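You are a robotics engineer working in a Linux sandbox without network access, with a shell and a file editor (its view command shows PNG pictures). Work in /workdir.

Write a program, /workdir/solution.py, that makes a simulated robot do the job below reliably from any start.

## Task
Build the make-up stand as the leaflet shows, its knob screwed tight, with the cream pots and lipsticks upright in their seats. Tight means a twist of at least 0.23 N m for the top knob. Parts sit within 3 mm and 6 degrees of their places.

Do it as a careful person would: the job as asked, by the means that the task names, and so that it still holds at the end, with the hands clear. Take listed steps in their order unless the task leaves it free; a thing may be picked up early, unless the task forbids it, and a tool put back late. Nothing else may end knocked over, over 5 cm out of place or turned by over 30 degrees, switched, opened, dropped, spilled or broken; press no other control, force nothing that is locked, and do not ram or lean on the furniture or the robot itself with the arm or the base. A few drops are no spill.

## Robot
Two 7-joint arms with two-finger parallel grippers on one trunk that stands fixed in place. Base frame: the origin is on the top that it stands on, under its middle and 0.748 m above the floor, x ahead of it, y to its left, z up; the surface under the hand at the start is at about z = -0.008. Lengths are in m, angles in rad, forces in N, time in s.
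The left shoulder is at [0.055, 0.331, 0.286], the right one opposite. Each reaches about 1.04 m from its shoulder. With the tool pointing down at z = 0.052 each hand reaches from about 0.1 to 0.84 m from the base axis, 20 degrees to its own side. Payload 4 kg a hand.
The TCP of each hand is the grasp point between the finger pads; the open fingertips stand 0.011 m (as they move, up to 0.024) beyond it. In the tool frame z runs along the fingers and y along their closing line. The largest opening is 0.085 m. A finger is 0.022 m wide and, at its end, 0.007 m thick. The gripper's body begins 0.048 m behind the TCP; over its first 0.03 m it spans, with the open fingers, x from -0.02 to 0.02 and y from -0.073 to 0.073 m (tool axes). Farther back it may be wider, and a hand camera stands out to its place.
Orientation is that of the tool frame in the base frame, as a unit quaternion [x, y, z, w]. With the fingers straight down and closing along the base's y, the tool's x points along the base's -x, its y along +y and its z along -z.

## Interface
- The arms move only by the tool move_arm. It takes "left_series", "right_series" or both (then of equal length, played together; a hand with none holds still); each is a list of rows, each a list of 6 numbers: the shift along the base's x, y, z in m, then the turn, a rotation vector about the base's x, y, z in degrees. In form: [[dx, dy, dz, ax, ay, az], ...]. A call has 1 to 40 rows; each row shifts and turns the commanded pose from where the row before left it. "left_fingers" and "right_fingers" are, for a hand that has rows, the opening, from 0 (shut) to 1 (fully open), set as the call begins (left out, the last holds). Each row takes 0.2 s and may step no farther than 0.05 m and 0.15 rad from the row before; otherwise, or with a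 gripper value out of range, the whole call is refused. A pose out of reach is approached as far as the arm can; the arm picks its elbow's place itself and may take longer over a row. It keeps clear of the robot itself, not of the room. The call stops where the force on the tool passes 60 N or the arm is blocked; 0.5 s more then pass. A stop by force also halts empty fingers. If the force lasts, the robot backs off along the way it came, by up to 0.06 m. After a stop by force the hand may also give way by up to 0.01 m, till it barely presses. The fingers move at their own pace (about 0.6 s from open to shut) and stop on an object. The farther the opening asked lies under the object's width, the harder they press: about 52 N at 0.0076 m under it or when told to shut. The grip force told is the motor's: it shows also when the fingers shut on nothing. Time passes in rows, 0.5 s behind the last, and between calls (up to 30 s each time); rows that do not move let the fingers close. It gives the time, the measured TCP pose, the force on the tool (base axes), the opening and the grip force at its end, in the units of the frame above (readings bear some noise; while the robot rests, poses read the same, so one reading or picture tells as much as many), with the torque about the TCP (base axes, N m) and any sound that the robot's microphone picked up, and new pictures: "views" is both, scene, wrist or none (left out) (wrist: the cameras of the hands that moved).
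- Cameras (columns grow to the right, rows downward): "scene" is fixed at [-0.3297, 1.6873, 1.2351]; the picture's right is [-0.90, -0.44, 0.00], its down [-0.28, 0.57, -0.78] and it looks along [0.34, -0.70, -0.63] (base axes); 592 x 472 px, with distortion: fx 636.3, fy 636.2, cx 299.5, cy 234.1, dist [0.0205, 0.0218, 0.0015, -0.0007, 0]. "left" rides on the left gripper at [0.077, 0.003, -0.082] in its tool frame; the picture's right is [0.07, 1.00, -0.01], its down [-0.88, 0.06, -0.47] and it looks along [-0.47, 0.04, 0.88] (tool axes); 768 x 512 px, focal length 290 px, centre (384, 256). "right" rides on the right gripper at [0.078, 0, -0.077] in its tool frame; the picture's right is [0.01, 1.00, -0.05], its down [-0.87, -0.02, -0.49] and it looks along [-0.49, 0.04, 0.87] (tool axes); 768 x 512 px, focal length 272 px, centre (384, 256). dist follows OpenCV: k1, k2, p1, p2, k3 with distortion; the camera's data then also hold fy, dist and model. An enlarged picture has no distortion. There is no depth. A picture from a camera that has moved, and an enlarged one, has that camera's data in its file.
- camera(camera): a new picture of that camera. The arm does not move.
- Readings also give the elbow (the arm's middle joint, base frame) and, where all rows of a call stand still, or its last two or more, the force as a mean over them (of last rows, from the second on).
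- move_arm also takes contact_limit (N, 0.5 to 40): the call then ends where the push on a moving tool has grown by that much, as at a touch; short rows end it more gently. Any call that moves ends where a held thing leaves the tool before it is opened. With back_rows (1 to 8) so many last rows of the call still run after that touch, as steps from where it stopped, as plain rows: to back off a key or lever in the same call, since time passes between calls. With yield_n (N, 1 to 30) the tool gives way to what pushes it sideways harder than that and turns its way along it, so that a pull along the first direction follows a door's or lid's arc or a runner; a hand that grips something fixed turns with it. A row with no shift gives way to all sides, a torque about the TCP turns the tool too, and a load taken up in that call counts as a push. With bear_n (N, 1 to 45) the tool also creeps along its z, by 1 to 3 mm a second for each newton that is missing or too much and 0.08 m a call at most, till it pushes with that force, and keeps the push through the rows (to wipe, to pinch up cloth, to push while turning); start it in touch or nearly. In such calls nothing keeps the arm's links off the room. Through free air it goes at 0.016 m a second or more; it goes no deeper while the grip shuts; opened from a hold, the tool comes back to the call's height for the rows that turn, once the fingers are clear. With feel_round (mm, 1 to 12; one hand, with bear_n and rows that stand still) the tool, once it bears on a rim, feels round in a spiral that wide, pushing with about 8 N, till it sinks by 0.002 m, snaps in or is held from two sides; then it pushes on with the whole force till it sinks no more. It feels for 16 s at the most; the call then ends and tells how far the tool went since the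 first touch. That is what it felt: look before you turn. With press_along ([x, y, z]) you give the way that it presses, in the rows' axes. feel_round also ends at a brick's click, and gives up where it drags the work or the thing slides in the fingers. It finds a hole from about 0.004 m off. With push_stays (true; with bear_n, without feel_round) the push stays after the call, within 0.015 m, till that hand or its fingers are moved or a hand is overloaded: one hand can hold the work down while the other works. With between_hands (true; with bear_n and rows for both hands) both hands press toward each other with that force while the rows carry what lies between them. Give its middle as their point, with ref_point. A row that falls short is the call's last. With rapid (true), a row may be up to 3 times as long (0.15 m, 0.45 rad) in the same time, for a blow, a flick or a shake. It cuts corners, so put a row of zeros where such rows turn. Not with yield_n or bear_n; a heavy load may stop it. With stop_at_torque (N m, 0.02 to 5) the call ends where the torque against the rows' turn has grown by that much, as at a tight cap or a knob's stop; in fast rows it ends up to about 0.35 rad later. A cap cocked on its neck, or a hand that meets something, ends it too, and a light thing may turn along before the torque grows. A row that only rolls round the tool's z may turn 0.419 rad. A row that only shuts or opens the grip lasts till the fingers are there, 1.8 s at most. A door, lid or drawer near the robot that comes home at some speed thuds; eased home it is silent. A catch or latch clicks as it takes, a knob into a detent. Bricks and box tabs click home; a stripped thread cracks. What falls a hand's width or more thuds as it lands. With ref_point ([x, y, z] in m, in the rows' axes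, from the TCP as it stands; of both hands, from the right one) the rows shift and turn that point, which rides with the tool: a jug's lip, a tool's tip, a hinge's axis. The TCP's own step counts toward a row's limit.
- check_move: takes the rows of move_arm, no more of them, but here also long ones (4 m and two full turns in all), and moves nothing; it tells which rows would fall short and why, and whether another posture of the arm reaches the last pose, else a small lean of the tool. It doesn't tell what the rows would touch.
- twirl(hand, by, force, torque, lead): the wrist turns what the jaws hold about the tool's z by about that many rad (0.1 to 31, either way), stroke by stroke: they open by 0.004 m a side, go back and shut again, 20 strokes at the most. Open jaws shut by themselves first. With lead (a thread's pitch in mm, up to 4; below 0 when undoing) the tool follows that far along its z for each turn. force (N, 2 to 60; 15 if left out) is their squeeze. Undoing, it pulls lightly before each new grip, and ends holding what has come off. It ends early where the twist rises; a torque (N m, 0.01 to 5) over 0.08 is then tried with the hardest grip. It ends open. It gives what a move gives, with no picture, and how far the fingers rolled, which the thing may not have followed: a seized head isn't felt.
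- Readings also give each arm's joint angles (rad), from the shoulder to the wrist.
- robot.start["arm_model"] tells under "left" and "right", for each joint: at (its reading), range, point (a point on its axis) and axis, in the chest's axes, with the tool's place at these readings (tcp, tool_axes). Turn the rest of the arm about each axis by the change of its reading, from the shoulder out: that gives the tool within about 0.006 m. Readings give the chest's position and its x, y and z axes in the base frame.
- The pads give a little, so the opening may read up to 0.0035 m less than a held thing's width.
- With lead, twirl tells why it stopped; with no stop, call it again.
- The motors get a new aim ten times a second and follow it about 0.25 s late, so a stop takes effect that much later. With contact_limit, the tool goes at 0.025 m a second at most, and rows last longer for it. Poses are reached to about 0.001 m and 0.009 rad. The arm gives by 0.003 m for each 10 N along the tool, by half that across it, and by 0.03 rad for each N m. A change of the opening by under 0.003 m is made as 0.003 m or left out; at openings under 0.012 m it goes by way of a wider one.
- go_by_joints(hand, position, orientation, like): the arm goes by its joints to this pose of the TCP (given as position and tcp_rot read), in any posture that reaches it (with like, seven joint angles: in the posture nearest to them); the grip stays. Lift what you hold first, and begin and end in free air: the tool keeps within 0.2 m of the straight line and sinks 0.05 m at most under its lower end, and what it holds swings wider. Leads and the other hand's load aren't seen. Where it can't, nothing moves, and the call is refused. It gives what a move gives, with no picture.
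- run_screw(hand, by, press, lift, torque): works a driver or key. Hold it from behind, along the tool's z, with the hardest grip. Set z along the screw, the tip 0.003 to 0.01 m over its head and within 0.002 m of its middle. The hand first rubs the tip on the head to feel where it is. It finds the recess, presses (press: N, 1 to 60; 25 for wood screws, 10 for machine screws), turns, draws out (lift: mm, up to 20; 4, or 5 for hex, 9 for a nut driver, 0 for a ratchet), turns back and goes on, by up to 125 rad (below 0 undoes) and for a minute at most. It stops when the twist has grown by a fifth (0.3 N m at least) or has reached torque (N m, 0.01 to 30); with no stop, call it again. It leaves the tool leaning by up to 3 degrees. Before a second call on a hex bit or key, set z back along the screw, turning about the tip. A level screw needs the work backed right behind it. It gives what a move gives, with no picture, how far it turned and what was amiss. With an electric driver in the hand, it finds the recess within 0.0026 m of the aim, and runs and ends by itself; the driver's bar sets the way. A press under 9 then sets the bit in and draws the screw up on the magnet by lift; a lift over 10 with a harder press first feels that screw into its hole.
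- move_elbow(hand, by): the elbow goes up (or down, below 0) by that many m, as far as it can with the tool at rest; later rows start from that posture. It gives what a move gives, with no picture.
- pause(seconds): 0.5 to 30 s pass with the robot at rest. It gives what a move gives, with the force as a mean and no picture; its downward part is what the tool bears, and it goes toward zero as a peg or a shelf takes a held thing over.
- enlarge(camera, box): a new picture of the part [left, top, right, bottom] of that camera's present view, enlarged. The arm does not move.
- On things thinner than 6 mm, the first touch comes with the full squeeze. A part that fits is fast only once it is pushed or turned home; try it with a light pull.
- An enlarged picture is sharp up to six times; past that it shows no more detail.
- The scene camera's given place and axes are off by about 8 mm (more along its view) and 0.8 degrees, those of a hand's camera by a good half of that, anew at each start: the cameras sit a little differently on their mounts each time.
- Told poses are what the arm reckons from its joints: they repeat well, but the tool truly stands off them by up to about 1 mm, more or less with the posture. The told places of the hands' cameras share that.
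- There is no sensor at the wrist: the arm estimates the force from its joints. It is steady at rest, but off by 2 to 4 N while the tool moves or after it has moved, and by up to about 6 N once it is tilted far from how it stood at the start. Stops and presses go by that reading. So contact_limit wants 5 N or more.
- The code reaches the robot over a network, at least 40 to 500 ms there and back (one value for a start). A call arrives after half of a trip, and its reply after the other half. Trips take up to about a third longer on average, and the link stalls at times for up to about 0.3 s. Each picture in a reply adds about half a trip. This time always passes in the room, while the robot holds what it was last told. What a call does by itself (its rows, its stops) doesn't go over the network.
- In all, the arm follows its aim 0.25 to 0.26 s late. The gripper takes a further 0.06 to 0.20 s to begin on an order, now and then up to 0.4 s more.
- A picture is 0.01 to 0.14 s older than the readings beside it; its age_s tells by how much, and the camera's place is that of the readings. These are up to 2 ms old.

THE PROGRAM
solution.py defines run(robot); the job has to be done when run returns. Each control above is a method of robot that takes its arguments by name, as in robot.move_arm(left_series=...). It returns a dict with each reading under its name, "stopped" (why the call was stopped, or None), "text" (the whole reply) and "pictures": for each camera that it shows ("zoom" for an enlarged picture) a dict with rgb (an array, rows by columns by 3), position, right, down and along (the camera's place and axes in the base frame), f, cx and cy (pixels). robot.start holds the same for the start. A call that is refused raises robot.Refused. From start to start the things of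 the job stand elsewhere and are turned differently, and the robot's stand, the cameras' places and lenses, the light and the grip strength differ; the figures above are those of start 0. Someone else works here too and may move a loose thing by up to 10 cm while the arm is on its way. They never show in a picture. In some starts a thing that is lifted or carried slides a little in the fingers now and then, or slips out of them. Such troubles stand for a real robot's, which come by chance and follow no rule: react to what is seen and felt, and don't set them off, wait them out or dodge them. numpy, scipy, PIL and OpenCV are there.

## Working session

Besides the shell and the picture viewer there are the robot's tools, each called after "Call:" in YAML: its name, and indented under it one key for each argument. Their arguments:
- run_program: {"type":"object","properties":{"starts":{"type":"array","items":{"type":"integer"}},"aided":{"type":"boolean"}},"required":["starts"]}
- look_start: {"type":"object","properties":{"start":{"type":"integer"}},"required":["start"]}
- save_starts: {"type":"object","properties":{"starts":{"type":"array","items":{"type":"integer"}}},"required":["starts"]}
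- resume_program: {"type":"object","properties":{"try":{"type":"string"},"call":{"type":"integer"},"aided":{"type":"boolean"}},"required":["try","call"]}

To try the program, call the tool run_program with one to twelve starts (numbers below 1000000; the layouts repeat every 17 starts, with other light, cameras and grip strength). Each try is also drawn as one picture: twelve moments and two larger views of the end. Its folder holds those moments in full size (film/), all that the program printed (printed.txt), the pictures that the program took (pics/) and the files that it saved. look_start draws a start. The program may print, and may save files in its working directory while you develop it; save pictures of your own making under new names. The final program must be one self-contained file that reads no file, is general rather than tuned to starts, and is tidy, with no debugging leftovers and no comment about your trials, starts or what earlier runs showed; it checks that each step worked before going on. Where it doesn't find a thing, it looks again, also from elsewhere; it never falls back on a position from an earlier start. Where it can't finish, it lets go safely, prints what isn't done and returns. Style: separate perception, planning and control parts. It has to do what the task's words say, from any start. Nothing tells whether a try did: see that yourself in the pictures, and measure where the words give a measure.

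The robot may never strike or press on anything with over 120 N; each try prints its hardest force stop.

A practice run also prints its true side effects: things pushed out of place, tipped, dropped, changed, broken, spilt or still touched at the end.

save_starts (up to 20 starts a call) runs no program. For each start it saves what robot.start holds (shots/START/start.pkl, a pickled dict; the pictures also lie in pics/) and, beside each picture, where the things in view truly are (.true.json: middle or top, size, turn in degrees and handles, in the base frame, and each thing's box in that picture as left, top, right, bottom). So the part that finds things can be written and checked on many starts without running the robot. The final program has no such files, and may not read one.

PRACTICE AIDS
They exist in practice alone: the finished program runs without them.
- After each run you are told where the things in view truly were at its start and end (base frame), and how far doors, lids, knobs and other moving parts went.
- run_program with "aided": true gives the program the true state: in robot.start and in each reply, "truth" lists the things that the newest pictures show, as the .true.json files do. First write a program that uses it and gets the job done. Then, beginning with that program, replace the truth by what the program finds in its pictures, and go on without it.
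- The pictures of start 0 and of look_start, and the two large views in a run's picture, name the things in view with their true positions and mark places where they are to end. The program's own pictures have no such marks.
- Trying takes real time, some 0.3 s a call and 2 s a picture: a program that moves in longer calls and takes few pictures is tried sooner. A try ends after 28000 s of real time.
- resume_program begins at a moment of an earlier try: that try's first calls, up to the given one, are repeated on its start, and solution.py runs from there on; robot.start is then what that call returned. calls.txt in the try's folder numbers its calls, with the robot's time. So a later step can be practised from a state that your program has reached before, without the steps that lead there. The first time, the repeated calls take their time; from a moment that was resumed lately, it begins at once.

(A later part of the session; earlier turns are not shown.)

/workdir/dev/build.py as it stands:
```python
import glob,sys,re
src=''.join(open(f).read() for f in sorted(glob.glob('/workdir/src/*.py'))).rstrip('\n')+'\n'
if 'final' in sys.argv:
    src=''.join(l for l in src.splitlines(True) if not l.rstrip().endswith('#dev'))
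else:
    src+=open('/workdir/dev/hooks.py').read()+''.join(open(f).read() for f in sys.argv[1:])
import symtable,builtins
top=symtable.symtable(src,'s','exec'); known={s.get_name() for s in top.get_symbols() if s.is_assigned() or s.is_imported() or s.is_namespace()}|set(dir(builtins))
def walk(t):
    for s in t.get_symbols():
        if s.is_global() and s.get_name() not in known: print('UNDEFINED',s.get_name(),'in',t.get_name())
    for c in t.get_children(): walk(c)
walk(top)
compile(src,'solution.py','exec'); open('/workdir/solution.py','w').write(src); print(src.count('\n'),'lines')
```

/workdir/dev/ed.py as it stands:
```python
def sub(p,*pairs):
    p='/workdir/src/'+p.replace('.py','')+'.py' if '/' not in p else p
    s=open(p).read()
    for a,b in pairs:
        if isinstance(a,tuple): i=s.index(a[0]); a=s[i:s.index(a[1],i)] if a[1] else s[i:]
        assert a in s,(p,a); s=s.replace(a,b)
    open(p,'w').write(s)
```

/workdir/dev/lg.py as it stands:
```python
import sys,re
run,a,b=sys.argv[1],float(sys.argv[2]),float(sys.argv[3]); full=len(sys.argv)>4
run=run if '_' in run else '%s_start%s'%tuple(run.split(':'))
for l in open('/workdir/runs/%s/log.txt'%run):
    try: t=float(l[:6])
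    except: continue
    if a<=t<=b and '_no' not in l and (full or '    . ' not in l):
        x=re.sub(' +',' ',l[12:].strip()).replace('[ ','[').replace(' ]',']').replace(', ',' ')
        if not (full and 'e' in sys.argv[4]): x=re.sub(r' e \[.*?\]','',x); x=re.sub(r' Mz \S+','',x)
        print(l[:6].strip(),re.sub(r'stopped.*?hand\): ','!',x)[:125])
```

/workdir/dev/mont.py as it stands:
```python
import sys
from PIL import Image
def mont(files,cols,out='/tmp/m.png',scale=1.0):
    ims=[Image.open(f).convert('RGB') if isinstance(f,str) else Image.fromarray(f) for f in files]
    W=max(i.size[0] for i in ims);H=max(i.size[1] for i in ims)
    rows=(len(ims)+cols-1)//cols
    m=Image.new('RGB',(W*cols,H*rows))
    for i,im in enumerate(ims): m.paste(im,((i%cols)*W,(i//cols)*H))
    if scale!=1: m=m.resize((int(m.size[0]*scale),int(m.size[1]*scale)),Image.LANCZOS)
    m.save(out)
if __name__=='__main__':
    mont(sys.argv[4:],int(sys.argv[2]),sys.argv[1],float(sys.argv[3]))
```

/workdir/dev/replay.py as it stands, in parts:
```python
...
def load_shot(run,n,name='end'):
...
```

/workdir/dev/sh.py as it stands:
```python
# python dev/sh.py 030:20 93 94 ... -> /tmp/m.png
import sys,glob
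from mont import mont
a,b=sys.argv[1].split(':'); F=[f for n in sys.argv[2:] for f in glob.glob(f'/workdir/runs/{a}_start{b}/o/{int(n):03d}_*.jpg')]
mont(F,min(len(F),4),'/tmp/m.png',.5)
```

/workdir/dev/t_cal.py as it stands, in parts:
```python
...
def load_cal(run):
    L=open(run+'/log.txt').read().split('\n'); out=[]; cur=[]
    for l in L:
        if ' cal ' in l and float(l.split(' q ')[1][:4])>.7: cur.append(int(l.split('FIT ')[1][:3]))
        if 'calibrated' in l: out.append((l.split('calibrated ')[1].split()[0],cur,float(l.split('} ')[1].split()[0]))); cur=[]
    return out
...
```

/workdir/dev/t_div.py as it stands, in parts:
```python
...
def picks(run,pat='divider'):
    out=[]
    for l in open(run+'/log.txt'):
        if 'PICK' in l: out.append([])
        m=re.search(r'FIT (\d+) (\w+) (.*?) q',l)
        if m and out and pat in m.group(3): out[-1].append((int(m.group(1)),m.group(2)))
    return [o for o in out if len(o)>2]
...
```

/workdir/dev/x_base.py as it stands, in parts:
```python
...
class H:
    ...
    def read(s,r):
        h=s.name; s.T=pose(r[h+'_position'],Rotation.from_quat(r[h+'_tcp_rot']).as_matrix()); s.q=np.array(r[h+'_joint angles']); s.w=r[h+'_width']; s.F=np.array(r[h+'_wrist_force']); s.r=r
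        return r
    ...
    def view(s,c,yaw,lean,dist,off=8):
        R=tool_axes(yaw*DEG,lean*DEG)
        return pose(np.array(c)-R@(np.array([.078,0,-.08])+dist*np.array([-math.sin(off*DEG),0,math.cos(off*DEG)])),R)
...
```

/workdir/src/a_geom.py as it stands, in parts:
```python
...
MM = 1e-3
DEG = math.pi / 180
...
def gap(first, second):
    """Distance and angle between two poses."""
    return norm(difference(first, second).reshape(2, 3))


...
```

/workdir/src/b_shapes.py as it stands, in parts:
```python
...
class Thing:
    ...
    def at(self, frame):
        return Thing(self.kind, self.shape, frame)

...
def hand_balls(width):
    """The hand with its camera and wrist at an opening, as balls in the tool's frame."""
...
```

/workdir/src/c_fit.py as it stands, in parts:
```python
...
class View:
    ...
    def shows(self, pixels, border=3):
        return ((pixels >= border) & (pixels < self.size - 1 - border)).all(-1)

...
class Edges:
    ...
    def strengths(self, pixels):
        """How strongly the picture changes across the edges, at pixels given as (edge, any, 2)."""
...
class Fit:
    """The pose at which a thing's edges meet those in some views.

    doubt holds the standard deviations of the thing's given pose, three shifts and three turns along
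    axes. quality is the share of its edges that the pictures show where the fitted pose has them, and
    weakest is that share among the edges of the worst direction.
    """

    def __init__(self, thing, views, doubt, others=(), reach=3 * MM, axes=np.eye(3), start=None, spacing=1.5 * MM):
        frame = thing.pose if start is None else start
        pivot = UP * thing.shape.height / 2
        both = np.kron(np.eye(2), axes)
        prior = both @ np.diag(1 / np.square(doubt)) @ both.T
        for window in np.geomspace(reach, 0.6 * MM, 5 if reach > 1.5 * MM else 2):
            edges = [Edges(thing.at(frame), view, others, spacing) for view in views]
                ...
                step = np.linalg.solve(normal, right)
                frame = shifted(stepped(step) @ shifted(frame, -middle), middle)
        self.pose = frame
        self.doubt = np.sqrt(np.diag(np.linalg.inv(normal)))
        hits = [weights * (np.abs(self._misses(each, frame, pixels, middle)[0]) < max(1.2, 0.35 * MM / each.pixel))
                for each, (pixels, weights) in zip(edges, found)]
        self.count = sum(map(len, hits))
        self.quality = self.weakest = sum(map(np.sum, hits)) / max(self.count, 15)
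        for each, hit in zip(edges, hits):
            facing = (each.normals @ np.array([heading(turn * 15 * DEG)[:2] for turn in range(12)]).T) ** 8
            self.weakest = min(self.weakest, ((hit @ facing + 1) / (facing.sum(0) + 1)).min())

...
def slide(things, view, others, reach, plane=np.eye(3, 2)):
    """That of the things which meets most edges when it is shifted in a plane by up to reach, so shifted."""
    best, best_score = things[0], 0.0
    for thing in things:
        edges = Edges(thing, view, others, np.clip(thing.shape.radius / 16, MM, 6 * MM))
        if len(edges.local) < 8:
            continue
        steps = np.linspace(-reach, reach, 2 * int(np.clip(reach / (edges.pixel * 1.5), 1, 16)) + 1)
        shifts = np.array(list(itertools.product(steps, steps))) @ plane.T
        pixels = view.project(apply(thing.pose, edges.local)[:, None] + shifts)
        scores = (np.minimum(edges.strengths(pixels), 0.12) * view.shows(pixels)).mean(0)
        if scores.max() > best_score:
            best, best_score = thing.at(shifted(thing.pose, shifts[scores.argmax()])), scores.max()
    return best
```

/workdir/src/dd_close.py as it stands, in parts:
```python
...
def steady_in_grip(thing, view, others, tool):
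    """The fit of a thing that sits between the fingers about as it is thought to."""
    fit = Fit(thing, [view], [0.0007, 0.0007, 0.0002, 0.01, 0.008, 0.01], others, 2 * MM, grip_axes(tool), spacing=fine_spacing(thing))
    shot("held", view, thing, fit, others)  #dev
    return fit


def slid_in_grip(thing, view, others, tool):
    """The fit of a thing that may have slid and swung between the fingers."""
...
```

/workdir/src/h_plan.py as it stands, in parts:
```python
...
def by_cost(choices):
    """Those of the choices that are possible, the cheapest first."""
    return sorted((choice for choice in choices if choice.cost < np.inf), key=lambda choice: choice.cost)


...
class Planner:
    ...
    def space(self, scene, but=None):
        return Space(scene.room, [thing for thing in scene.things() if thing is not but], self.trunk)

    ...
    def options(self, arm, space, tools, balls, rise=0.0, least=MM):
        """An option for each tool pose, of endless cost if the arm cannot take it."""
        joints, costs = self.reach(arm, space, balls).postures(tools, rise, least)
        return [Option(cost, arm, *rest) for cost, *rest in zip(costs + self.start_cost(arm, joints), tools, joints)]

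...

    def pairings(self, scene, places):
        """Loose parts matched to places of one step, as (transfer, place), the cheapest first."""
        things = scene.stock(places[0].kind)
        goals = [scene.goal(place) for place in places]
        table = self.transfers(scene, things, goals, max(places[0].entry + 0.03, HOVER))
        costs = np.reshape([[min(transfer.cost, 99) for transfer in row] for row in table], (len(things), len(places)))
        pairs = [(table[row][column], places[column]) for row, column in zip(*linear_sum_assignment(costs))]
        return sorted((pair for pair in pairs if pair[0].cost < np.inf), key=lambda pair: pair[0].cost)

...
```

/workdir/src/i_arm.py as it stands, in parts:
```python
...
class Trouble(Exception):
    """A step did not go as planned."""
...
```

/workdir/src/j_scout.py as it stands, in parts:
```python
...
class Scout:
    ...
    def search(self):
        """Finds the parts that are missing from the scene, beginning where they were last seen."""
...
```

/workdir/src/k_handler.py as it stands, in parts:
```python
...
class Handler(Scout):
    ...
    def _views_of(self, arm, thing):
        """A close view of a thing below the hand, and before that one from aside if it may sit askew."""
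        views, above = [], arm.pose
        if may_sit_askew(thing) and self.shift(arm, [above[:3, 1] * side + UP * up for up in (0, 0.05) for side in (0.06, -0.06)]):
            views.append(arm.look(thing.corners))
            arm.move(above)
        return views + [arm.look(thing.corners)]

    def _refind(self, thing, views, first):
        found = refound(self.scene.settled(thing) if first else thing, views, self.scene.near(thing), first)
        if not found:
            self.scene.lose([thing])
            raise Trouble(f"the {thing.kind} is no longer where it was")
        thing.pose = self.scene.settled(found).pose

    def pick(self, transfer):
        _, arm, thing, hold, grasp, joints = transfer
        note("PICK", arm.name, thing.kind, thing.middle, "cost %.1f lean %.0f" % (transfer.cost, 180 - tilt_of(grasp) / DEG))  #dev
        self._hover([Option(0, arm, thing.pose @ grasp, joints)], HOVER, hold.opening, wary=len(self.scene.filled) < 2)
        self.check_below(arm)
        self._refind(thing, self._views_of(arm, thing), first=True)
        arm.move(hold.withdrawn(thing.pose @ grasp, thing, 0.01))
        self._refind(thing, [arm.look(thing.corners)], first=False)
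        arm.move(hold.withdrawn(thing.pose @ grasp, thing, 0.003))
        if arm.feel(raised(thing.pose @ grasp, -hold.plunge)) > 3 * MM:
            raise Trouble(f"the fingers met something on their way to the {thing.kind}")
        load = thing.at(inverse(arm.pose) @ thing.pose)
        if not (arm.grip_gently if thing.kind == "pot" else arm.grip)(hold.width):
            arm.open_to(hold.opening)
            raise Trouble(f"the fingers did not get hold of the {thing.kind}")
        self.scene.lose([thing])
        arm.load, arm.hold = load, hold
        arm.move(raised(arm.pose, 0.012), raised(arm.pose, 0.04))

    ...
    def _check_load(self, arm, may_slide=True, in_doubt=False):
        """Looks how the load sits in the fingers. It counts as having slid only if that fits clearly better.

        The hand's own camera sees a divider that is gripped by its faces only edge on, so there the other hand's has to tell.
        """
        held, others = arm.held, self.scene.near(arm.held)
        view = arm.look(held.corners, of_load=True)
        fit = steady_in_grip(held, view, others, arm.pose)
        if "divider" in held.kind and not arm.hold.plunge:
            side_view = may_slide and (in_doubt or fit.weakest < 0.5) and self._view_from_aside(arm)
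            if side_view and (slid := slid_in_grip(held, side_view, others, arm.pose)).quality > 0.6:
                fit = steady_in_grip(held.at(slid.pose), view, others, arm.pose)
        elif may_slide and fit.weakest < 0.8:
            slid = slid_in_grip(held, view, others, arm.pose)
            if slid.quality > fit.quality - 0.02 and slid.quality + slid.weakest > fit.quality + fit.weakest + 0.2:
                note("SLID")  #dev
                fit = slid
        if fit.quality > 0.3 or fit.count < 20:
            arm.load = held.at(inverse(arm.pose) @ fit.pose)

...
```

View /tmp/m.png

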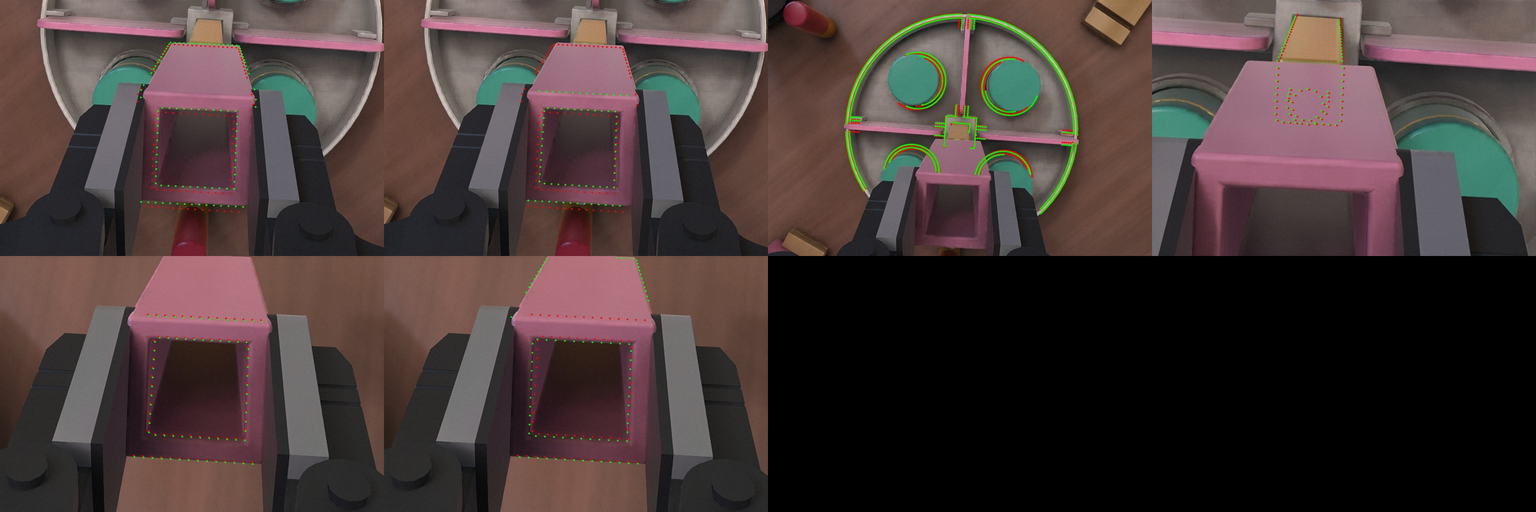

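```bash
cd /workdir && cat > dev/tmp.py <<'EOF'
from ed import sub
sub('c_fit',("scores = (np.minimum(edges.strengths(pixels), 0.12) * view.shows(pixels)).mean(0)","scores = (np.minimum(edges.strengths(pixels), 0.12) * view.shows(pixels)).sum(0) / math.sqrt(len(pixels))"),
("""        for each, hit in zip(edges, hits):
""","""        self.support = self.quality * math.sqrt(self.count)
        for each, hit in zip(edges, hits):
"""),
("""    weakest is that share among the edges of the worst direction.
""","""    weakest is that share among the edges of the worst direction. support also grows with their count.
"""))
sub('k_handler',("slid.quality > fit.quality - 0.02 and","slid.support > 0.97 * fit.support and"),
('''        self._refind(thing, self._views_of(arm, thing), first=True)
''','''        planned = thing.pose
        self._refind(thing, self._views_of(arm, thing), first=True)
        if gap(planned, thing.pose)[1] > 20 * DEG or not self.planner.can_grip(self.scene, transfer):
            raise Trouble(f"the {thing.kind} needs another grip than it seemed to")
'''))
sub('h_plan',('''    def pairings(self''','''    def can_grip(self, scene, transfer):
        """Whether the grip of a transfer is possible with its thing where that is now."""
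        tool, balls = transfer.thing.pose @ transfer.grasp, hand_balls(transfer.hold.opening)
        return bool(by_cost(self.options(transfer.arm, self.space(scene, but=transfer.thing), tool[None], balls, least=-2 * MM)))

    def pairings(self'''))
EOF
cd dev && python tmp.py && python build.py x_job.py >/dev/null 2>&1; cd /workdir && python dev/build.py dev/x_job.py; cat > dev/t_slid.py <<'EOF'
from replay import *
import re,solution
for run in sorted(glob.glob('/workdir/runs/02[6-9]_*')+glob.glob('/workdir/runs/03*')):
    if not os.path.exists(run+'/end.pkl'): continue
    L=open(run+'/log.txt').read().split('\n')
    for i,l in enumerate(L):
        if l.endswith('SLID'):
            n=int(re.search(r'FIT (\d+)',L[i-1])[1])
            try: s,v,t,o,f=load_shot(run,n)
            except Exception as e: print(run,n,repr(e)); continue
            tool=v.screens[0].pose
            a=steady_in_grip(t,v,o,tool); b=slid_in_grip(t,v,o,tool)
            d=lambda p:np.r_[(t.at(p).middle-t.middle)*1e3,gap(p,t.pose)[1]/DEG].round(1)
            print(run[-12:],n,t.kind,'%.2f %.2f %d | %.2f %.2f %d'%(a.quality,a.weakest,a.count,b.quality,b.weakest,b.count),d(f),d(b.pose),b.support>.97*a.support and b.quality+b.weakest>a.quality+a.weakest+.2)
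EOF
cd dev && head -20 t_mask.py lib.py && timeout 500 python t_slid.py
```

```text
2742 lines
==> t_mask.py <==
from lib import *
COL=dict(table=(70,70,70),white=(255,255,255),gold=(255,220,0),pink=(255,0,255),teal=(0,220,220),red=(255,0,0))
def paint(M):
    im=np.zeros((*M["red"].shape,3),np.uint8)
    for k,c in COL.items(): im[M[k]>0]=c
    return im
def survey(r):
    out=[]
    for p in pics(r):
        if 'scene' in p['file']: continue
        if 'zoom' not in p['file']: h='left' if 'left' in p['file'] else 'right'
        v=View(p); v.h=h; v.zoom='zoom' in p['file']; out.append(v)
    return out
if __name__=='__main__':
    ims=[]
    for s,r in SURVEYS.items():
        V=survey(r); P={h:Palette([v for v in V if v.h==h and not v.zoom],-.005) for h in('left','right')}
        print(s,[(p.white,p.table) for p in P.values()])
        v=[v for v in V if v.h=='left' and not v.zoom][2] if s!=6 else [v for v in V if v.h=='right' and not v.zoom][2]
        ims+=[v.rgb,paint(P[v.h].masks(v))]

==> lib.py <==
import sys,pickle,time,glob; sys.path.insert(0,'/workdir/dev')
from data import *; from mont import mont
for _f in sorted(glob.glob('/workdir/src/*.py')): exec(compile(open(_f).read(),_f,'exec'))
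np.set_printoptions(precision=3,suppress=True,linewidth=200)
def draw(view,things,others=(),im=None,col=(0,255,0),k=1):
    im=cv2.resize(view.rgb,None,fx=k,fy=k,interpolation=cv2.INTER_CUBIC) if im is None else im
    for t in things:
        e=Edges(t,view,[o for o in others if o is not t])
        for p in view.project(apply(t.pose,e.local)):
            cv2.circle(im,tuple(int(round(x*16)) for x in (p+.5)*k-.5),14,col,-1,cv2.LINE_AA,4)
    return im
SURVEYS={0:'runs/005_start0',**{i:'runs/006_start%d'%i for i in range(1,9)}}
def true_things(s):
    tr=truth(s); sc=np.mean([t['size'][0]/.2 for t in tr if t['name']=='large tier']+[t['size'][2]/.167 for t in tr if t['name']=='stand foot']); K=kit_shapes(sc)
    N={'stand foot':'foot','square sleeve':'sleeve','cream pot':'pot'}
    return sc,tr[0]['foot_top_z'][0],[Thing(N.get(t['name'],t['name']),K[N.get(t['name'],t['name'])],upright(*t['centre'][:2],t['foot_top_z'][0],t['yaw']*DEG)) for t in tr if N.get(t['name'],t['name']) in K]
VERB=[True]
def note(*a):
    if VERB[0]: print(*a)
def trace(*a): pass
s/027_start2 25 large tier 0.56 0.45 959 | 0.85 0.67 969 [ 0.3  0.6 -1.6  0.7] [ 0.3  0.6 -1.6  0.7] True
/030_start19 24 large tier 0.08 0.07 1094 | 0.82 0.69 1158 [-0.4  0.7 -7.5  1.6] [-0.4  0.7 -7.5  1.6] True
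/030_start19 62 pot 0.34 0.26 277 | 0.99 0.95 282 [ 0.1 -1.2 -4.8  1.4] [ 0.1 -1.2 -4.8  1.4] True
/030_start20 24 large tier 0.11 0.07 1115 | 0.35 0.27 1233 [ -1.6   2.7 -10.3   1.3] [ -1.6   2.7 -10.3   1.3] True
/030_start20 94 sleeve 0.76 0.31 189 | 0.93 0.79 184 [ 9.8 -9.5 -6.7 17.6] [ 0.1  0.6 -2.5  0.2] True
/030_start20 100 sleeve 0.78 0.77 134 | 0.93 0.89 149 [-0.3 11.7  6.4 17.9] [-0.3 11.7  6.4 17.9] True
/030_start20 113 small tier 0.68 0.63 806 | 0.95 0.93 810 [ 0.  -0.1 -3.6  0.3] [ 0.  -0.1 -3.6  0.3] True
/030_start20 141 short divider 0.31 0.01 165 | 0.68 0.17 166 [  2.9   0.3 -12.    4.2] [  2.9   0.3 -12.    4.2] True
/030_start27 20 large tier 0.14 0.09 812 | 0.83 0.74 933 [  0.1  -0.2 -10.    2.2] [  0.1  -0.2 -10.    2.2] True
/030_start27 84 sleeve 0.70 0.40 198 | 0.83 0.67 197 [ 0.5 -0.1 -0.5  1.5] [ 0.5 -0.1 -0.5  1.5] True
```

```bash
cd /workdir && grep -n "FIT 02[1-9]\|PICK.*large\|DOWN large" runs/030_start20/log.txt | cut -c1-150; python dev/lg.py 030:20 290 330 fe | cut -c1-170 | head -40;  python dev/sh.py 030:20 23 24 27 28
```

```text
133: 255.4  50.1 PICK left large tier [0.489 0.366 0.008] cost 2.5 lean 10
138: 269.4  50.7 FIT 021 find large tier q 0.95 w 0.93 n 1822 [ 0.6  0.1  0.2 -0.   0.1  0. ]
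140: 272.3  51.0 FIT 022 find large tier q 0.90 w 0.86 n 1480 [ 0.3  0.2  0.1 -0.1  0.  -0. ]
149: 290.4  51.3 FIT 023 held large tier q 0.11 w 0.07 n 1115 [ 0.7  0.1  0.   0.2  0.5 -0.4]
150: 290.4  51.9 FIT 024 slid large tier q 0.35 w 0.27 n 1233 [ -1.6   2.7 -10.3   1.   -0.8   0.1]
153: 294.1  52.2 FIT 025 stand foot q 0.97 w 0.94 n 461 [-0.   0.4  1.1  0.   0.1  0. ]
154: 294.1  52.3 FIT 026 stand post q 0.91 w 0.58 n 190 [-0.1  0.  -0.   0.   0.   0. ]
159: 308.2  52.5 FIT 027 held large tier q 0.80 w 0.73 n 1105 [ 1.6 -0.8  2.9  0.2 -0.9 -0.6]
160: 308.2  52.5 DOWN large tier 0 0 off [ 0.6 -0.3  2.4  0.3 -0.5 -0.7]
163: 311.9  52.9 FIT 028 left large tier q 0.90 w 0.83 n 1527 [ 0.7 -0.4  1.5  0.2  0.1 -0.7]
171: 324.1  54.0 FIT 029 find long divider q 0.97 w 0.46 n 706 [ 0.5 -0.3 -0.3 -0.2 -0.2  0.3]
290.4 . l [360.4 97.3 233.6] e [0.2 -0.1 -0.] F [-0.3 1.0 -1.4] w 2.8 g 28.3 Mz 0.08
290.4 FIT 023 held large tier q 0.11 w 0.07 n 1115 [0.7 0.1 0. 0.2 0.5 -0.4]
290.4 FIT 024 slid large tier q 0.35 w 0.27 n 1233 [-1.6 2.7 -10.3 1. -0.8 0.1]
290.4 SLID
294.1 . l [220.1 98.1 233.7] e [-0.1 0.7 0.1] F [-0.7 1.4 -2.1] w 2.8 g 27.9 Mz -0.12
294.1 FIT 025 stand foot q 0.97 w 0.94 n 461 [-0. 0.4 1.1 0. 0.1 0.]
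294.1 FIT 026 stand post q 0.91 w 0.58 n 190 [-0.1 0. -0. 0. 0. 0.]
298.4 . l [360.7 96.8 233.5] e [0.2 0.2 -0.] F [-0.4 1.2 -0.4] w 2.8 g 28.1 Mz -0.03
299.5 . l [362. 95.6 224.8] e [0.2 0.6 -0.1] F [1.2 1.8 -0.3] w 2.8 g 28.2 Mz 0.02
300.7 . l [362.8 95.3 217.] e [0.9 0.6 0.1] F [-0.8 0.2 -0.4] w 2.8 g 28.1 Mz -0.05
308.2 . l [361.2 95.4 50.3] e [0. 0.7 -0.3] F [-2.0 3.0 -0.4] w 2.5 g 27.9 Mz -0.16
308.2 FIT 027 held large tier q 0.80 w 0.73 n 1105 [1.6 -0.8 2.9 0.2 -0.9 -0.6]
308.2 DOWN large tier 0 0 off [0.6 -0.3 2.4 0.3 -0.5 -0.7]
310.6 . l [361.1 94.4 50.8] e [-0.1 -0.3 0.2] F [0.0 2.0 1.9] w 16.0 g 0.0 Mz 0.03
311.9 . l [361.2 94.8 88.9] e [0. 0.1 0.5] F [-0.9 1.6 1.8] w 16.0 g 0.0 Mz 0.03
311.9 FIT 028 left large tier q 0.90 w 0.83 n 1527 [0.7 -0.4 1.5 0.2 0.1 -0.7]
311.9 LEFT large tier off [0.6 -0.3 1.5 0.2 0.1 -0.7]
311.9 PICK left long divider [0.283 0.285 0.021] cost 0.7 lean 20
314.9 . l [360.7 95. 209.] e [-0.5 0.3 0.6] F [-1.3 1.5 0.3] w 16.0 g 0.1 Mz -0.06
318.1 . l [289.1 287.1 240.5] e [-0.3 0.6 0.2] F [-0.9 2.1 0.7] w 16.0 g 0.0 Mz 0.12
319.8 . l [289.5 286. 119.8] e [-0.2 0. -0.3] F [-0.1 2.2 0.9] w 16.0 g 0.0 Mz 0.08
322.1 . l [304.6 227.9 119.9] e [-0.1 0. 0.2] F [-1.6 2.4 2.0] w 16.0 g 0.2 Mz 0.03
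324.1 . l [289.8 286.6 119.5] e [0.2 0.6 -0.1] F [1.9 0.1 0.9] w 16.0 g 0.0 Mz -0.07
324.1 FIT 029 find long divider q 0.97 w 0.46 n 706 [0.5 -0.3 -0.3 -0.2 -0.2 0.3]
326.7 . l [289.5 285.9 79.1] e [-0.1 0.1 -0.5] F [-0.9 2.4 3.6] w 16.0 g 0.0 Mz 0.01
326.7 FIT 030 find long divider q 0.88 w 0.87 n 312 [0.1 0.3 -0.1 0.1 0. 0.1]
328.5 . l [289.2 286.9 72.7] e [-0.8 0.5 -0.1] F [-1.8 1.5 2.7] w 16.0 g 0.1 Mz -0.08
```

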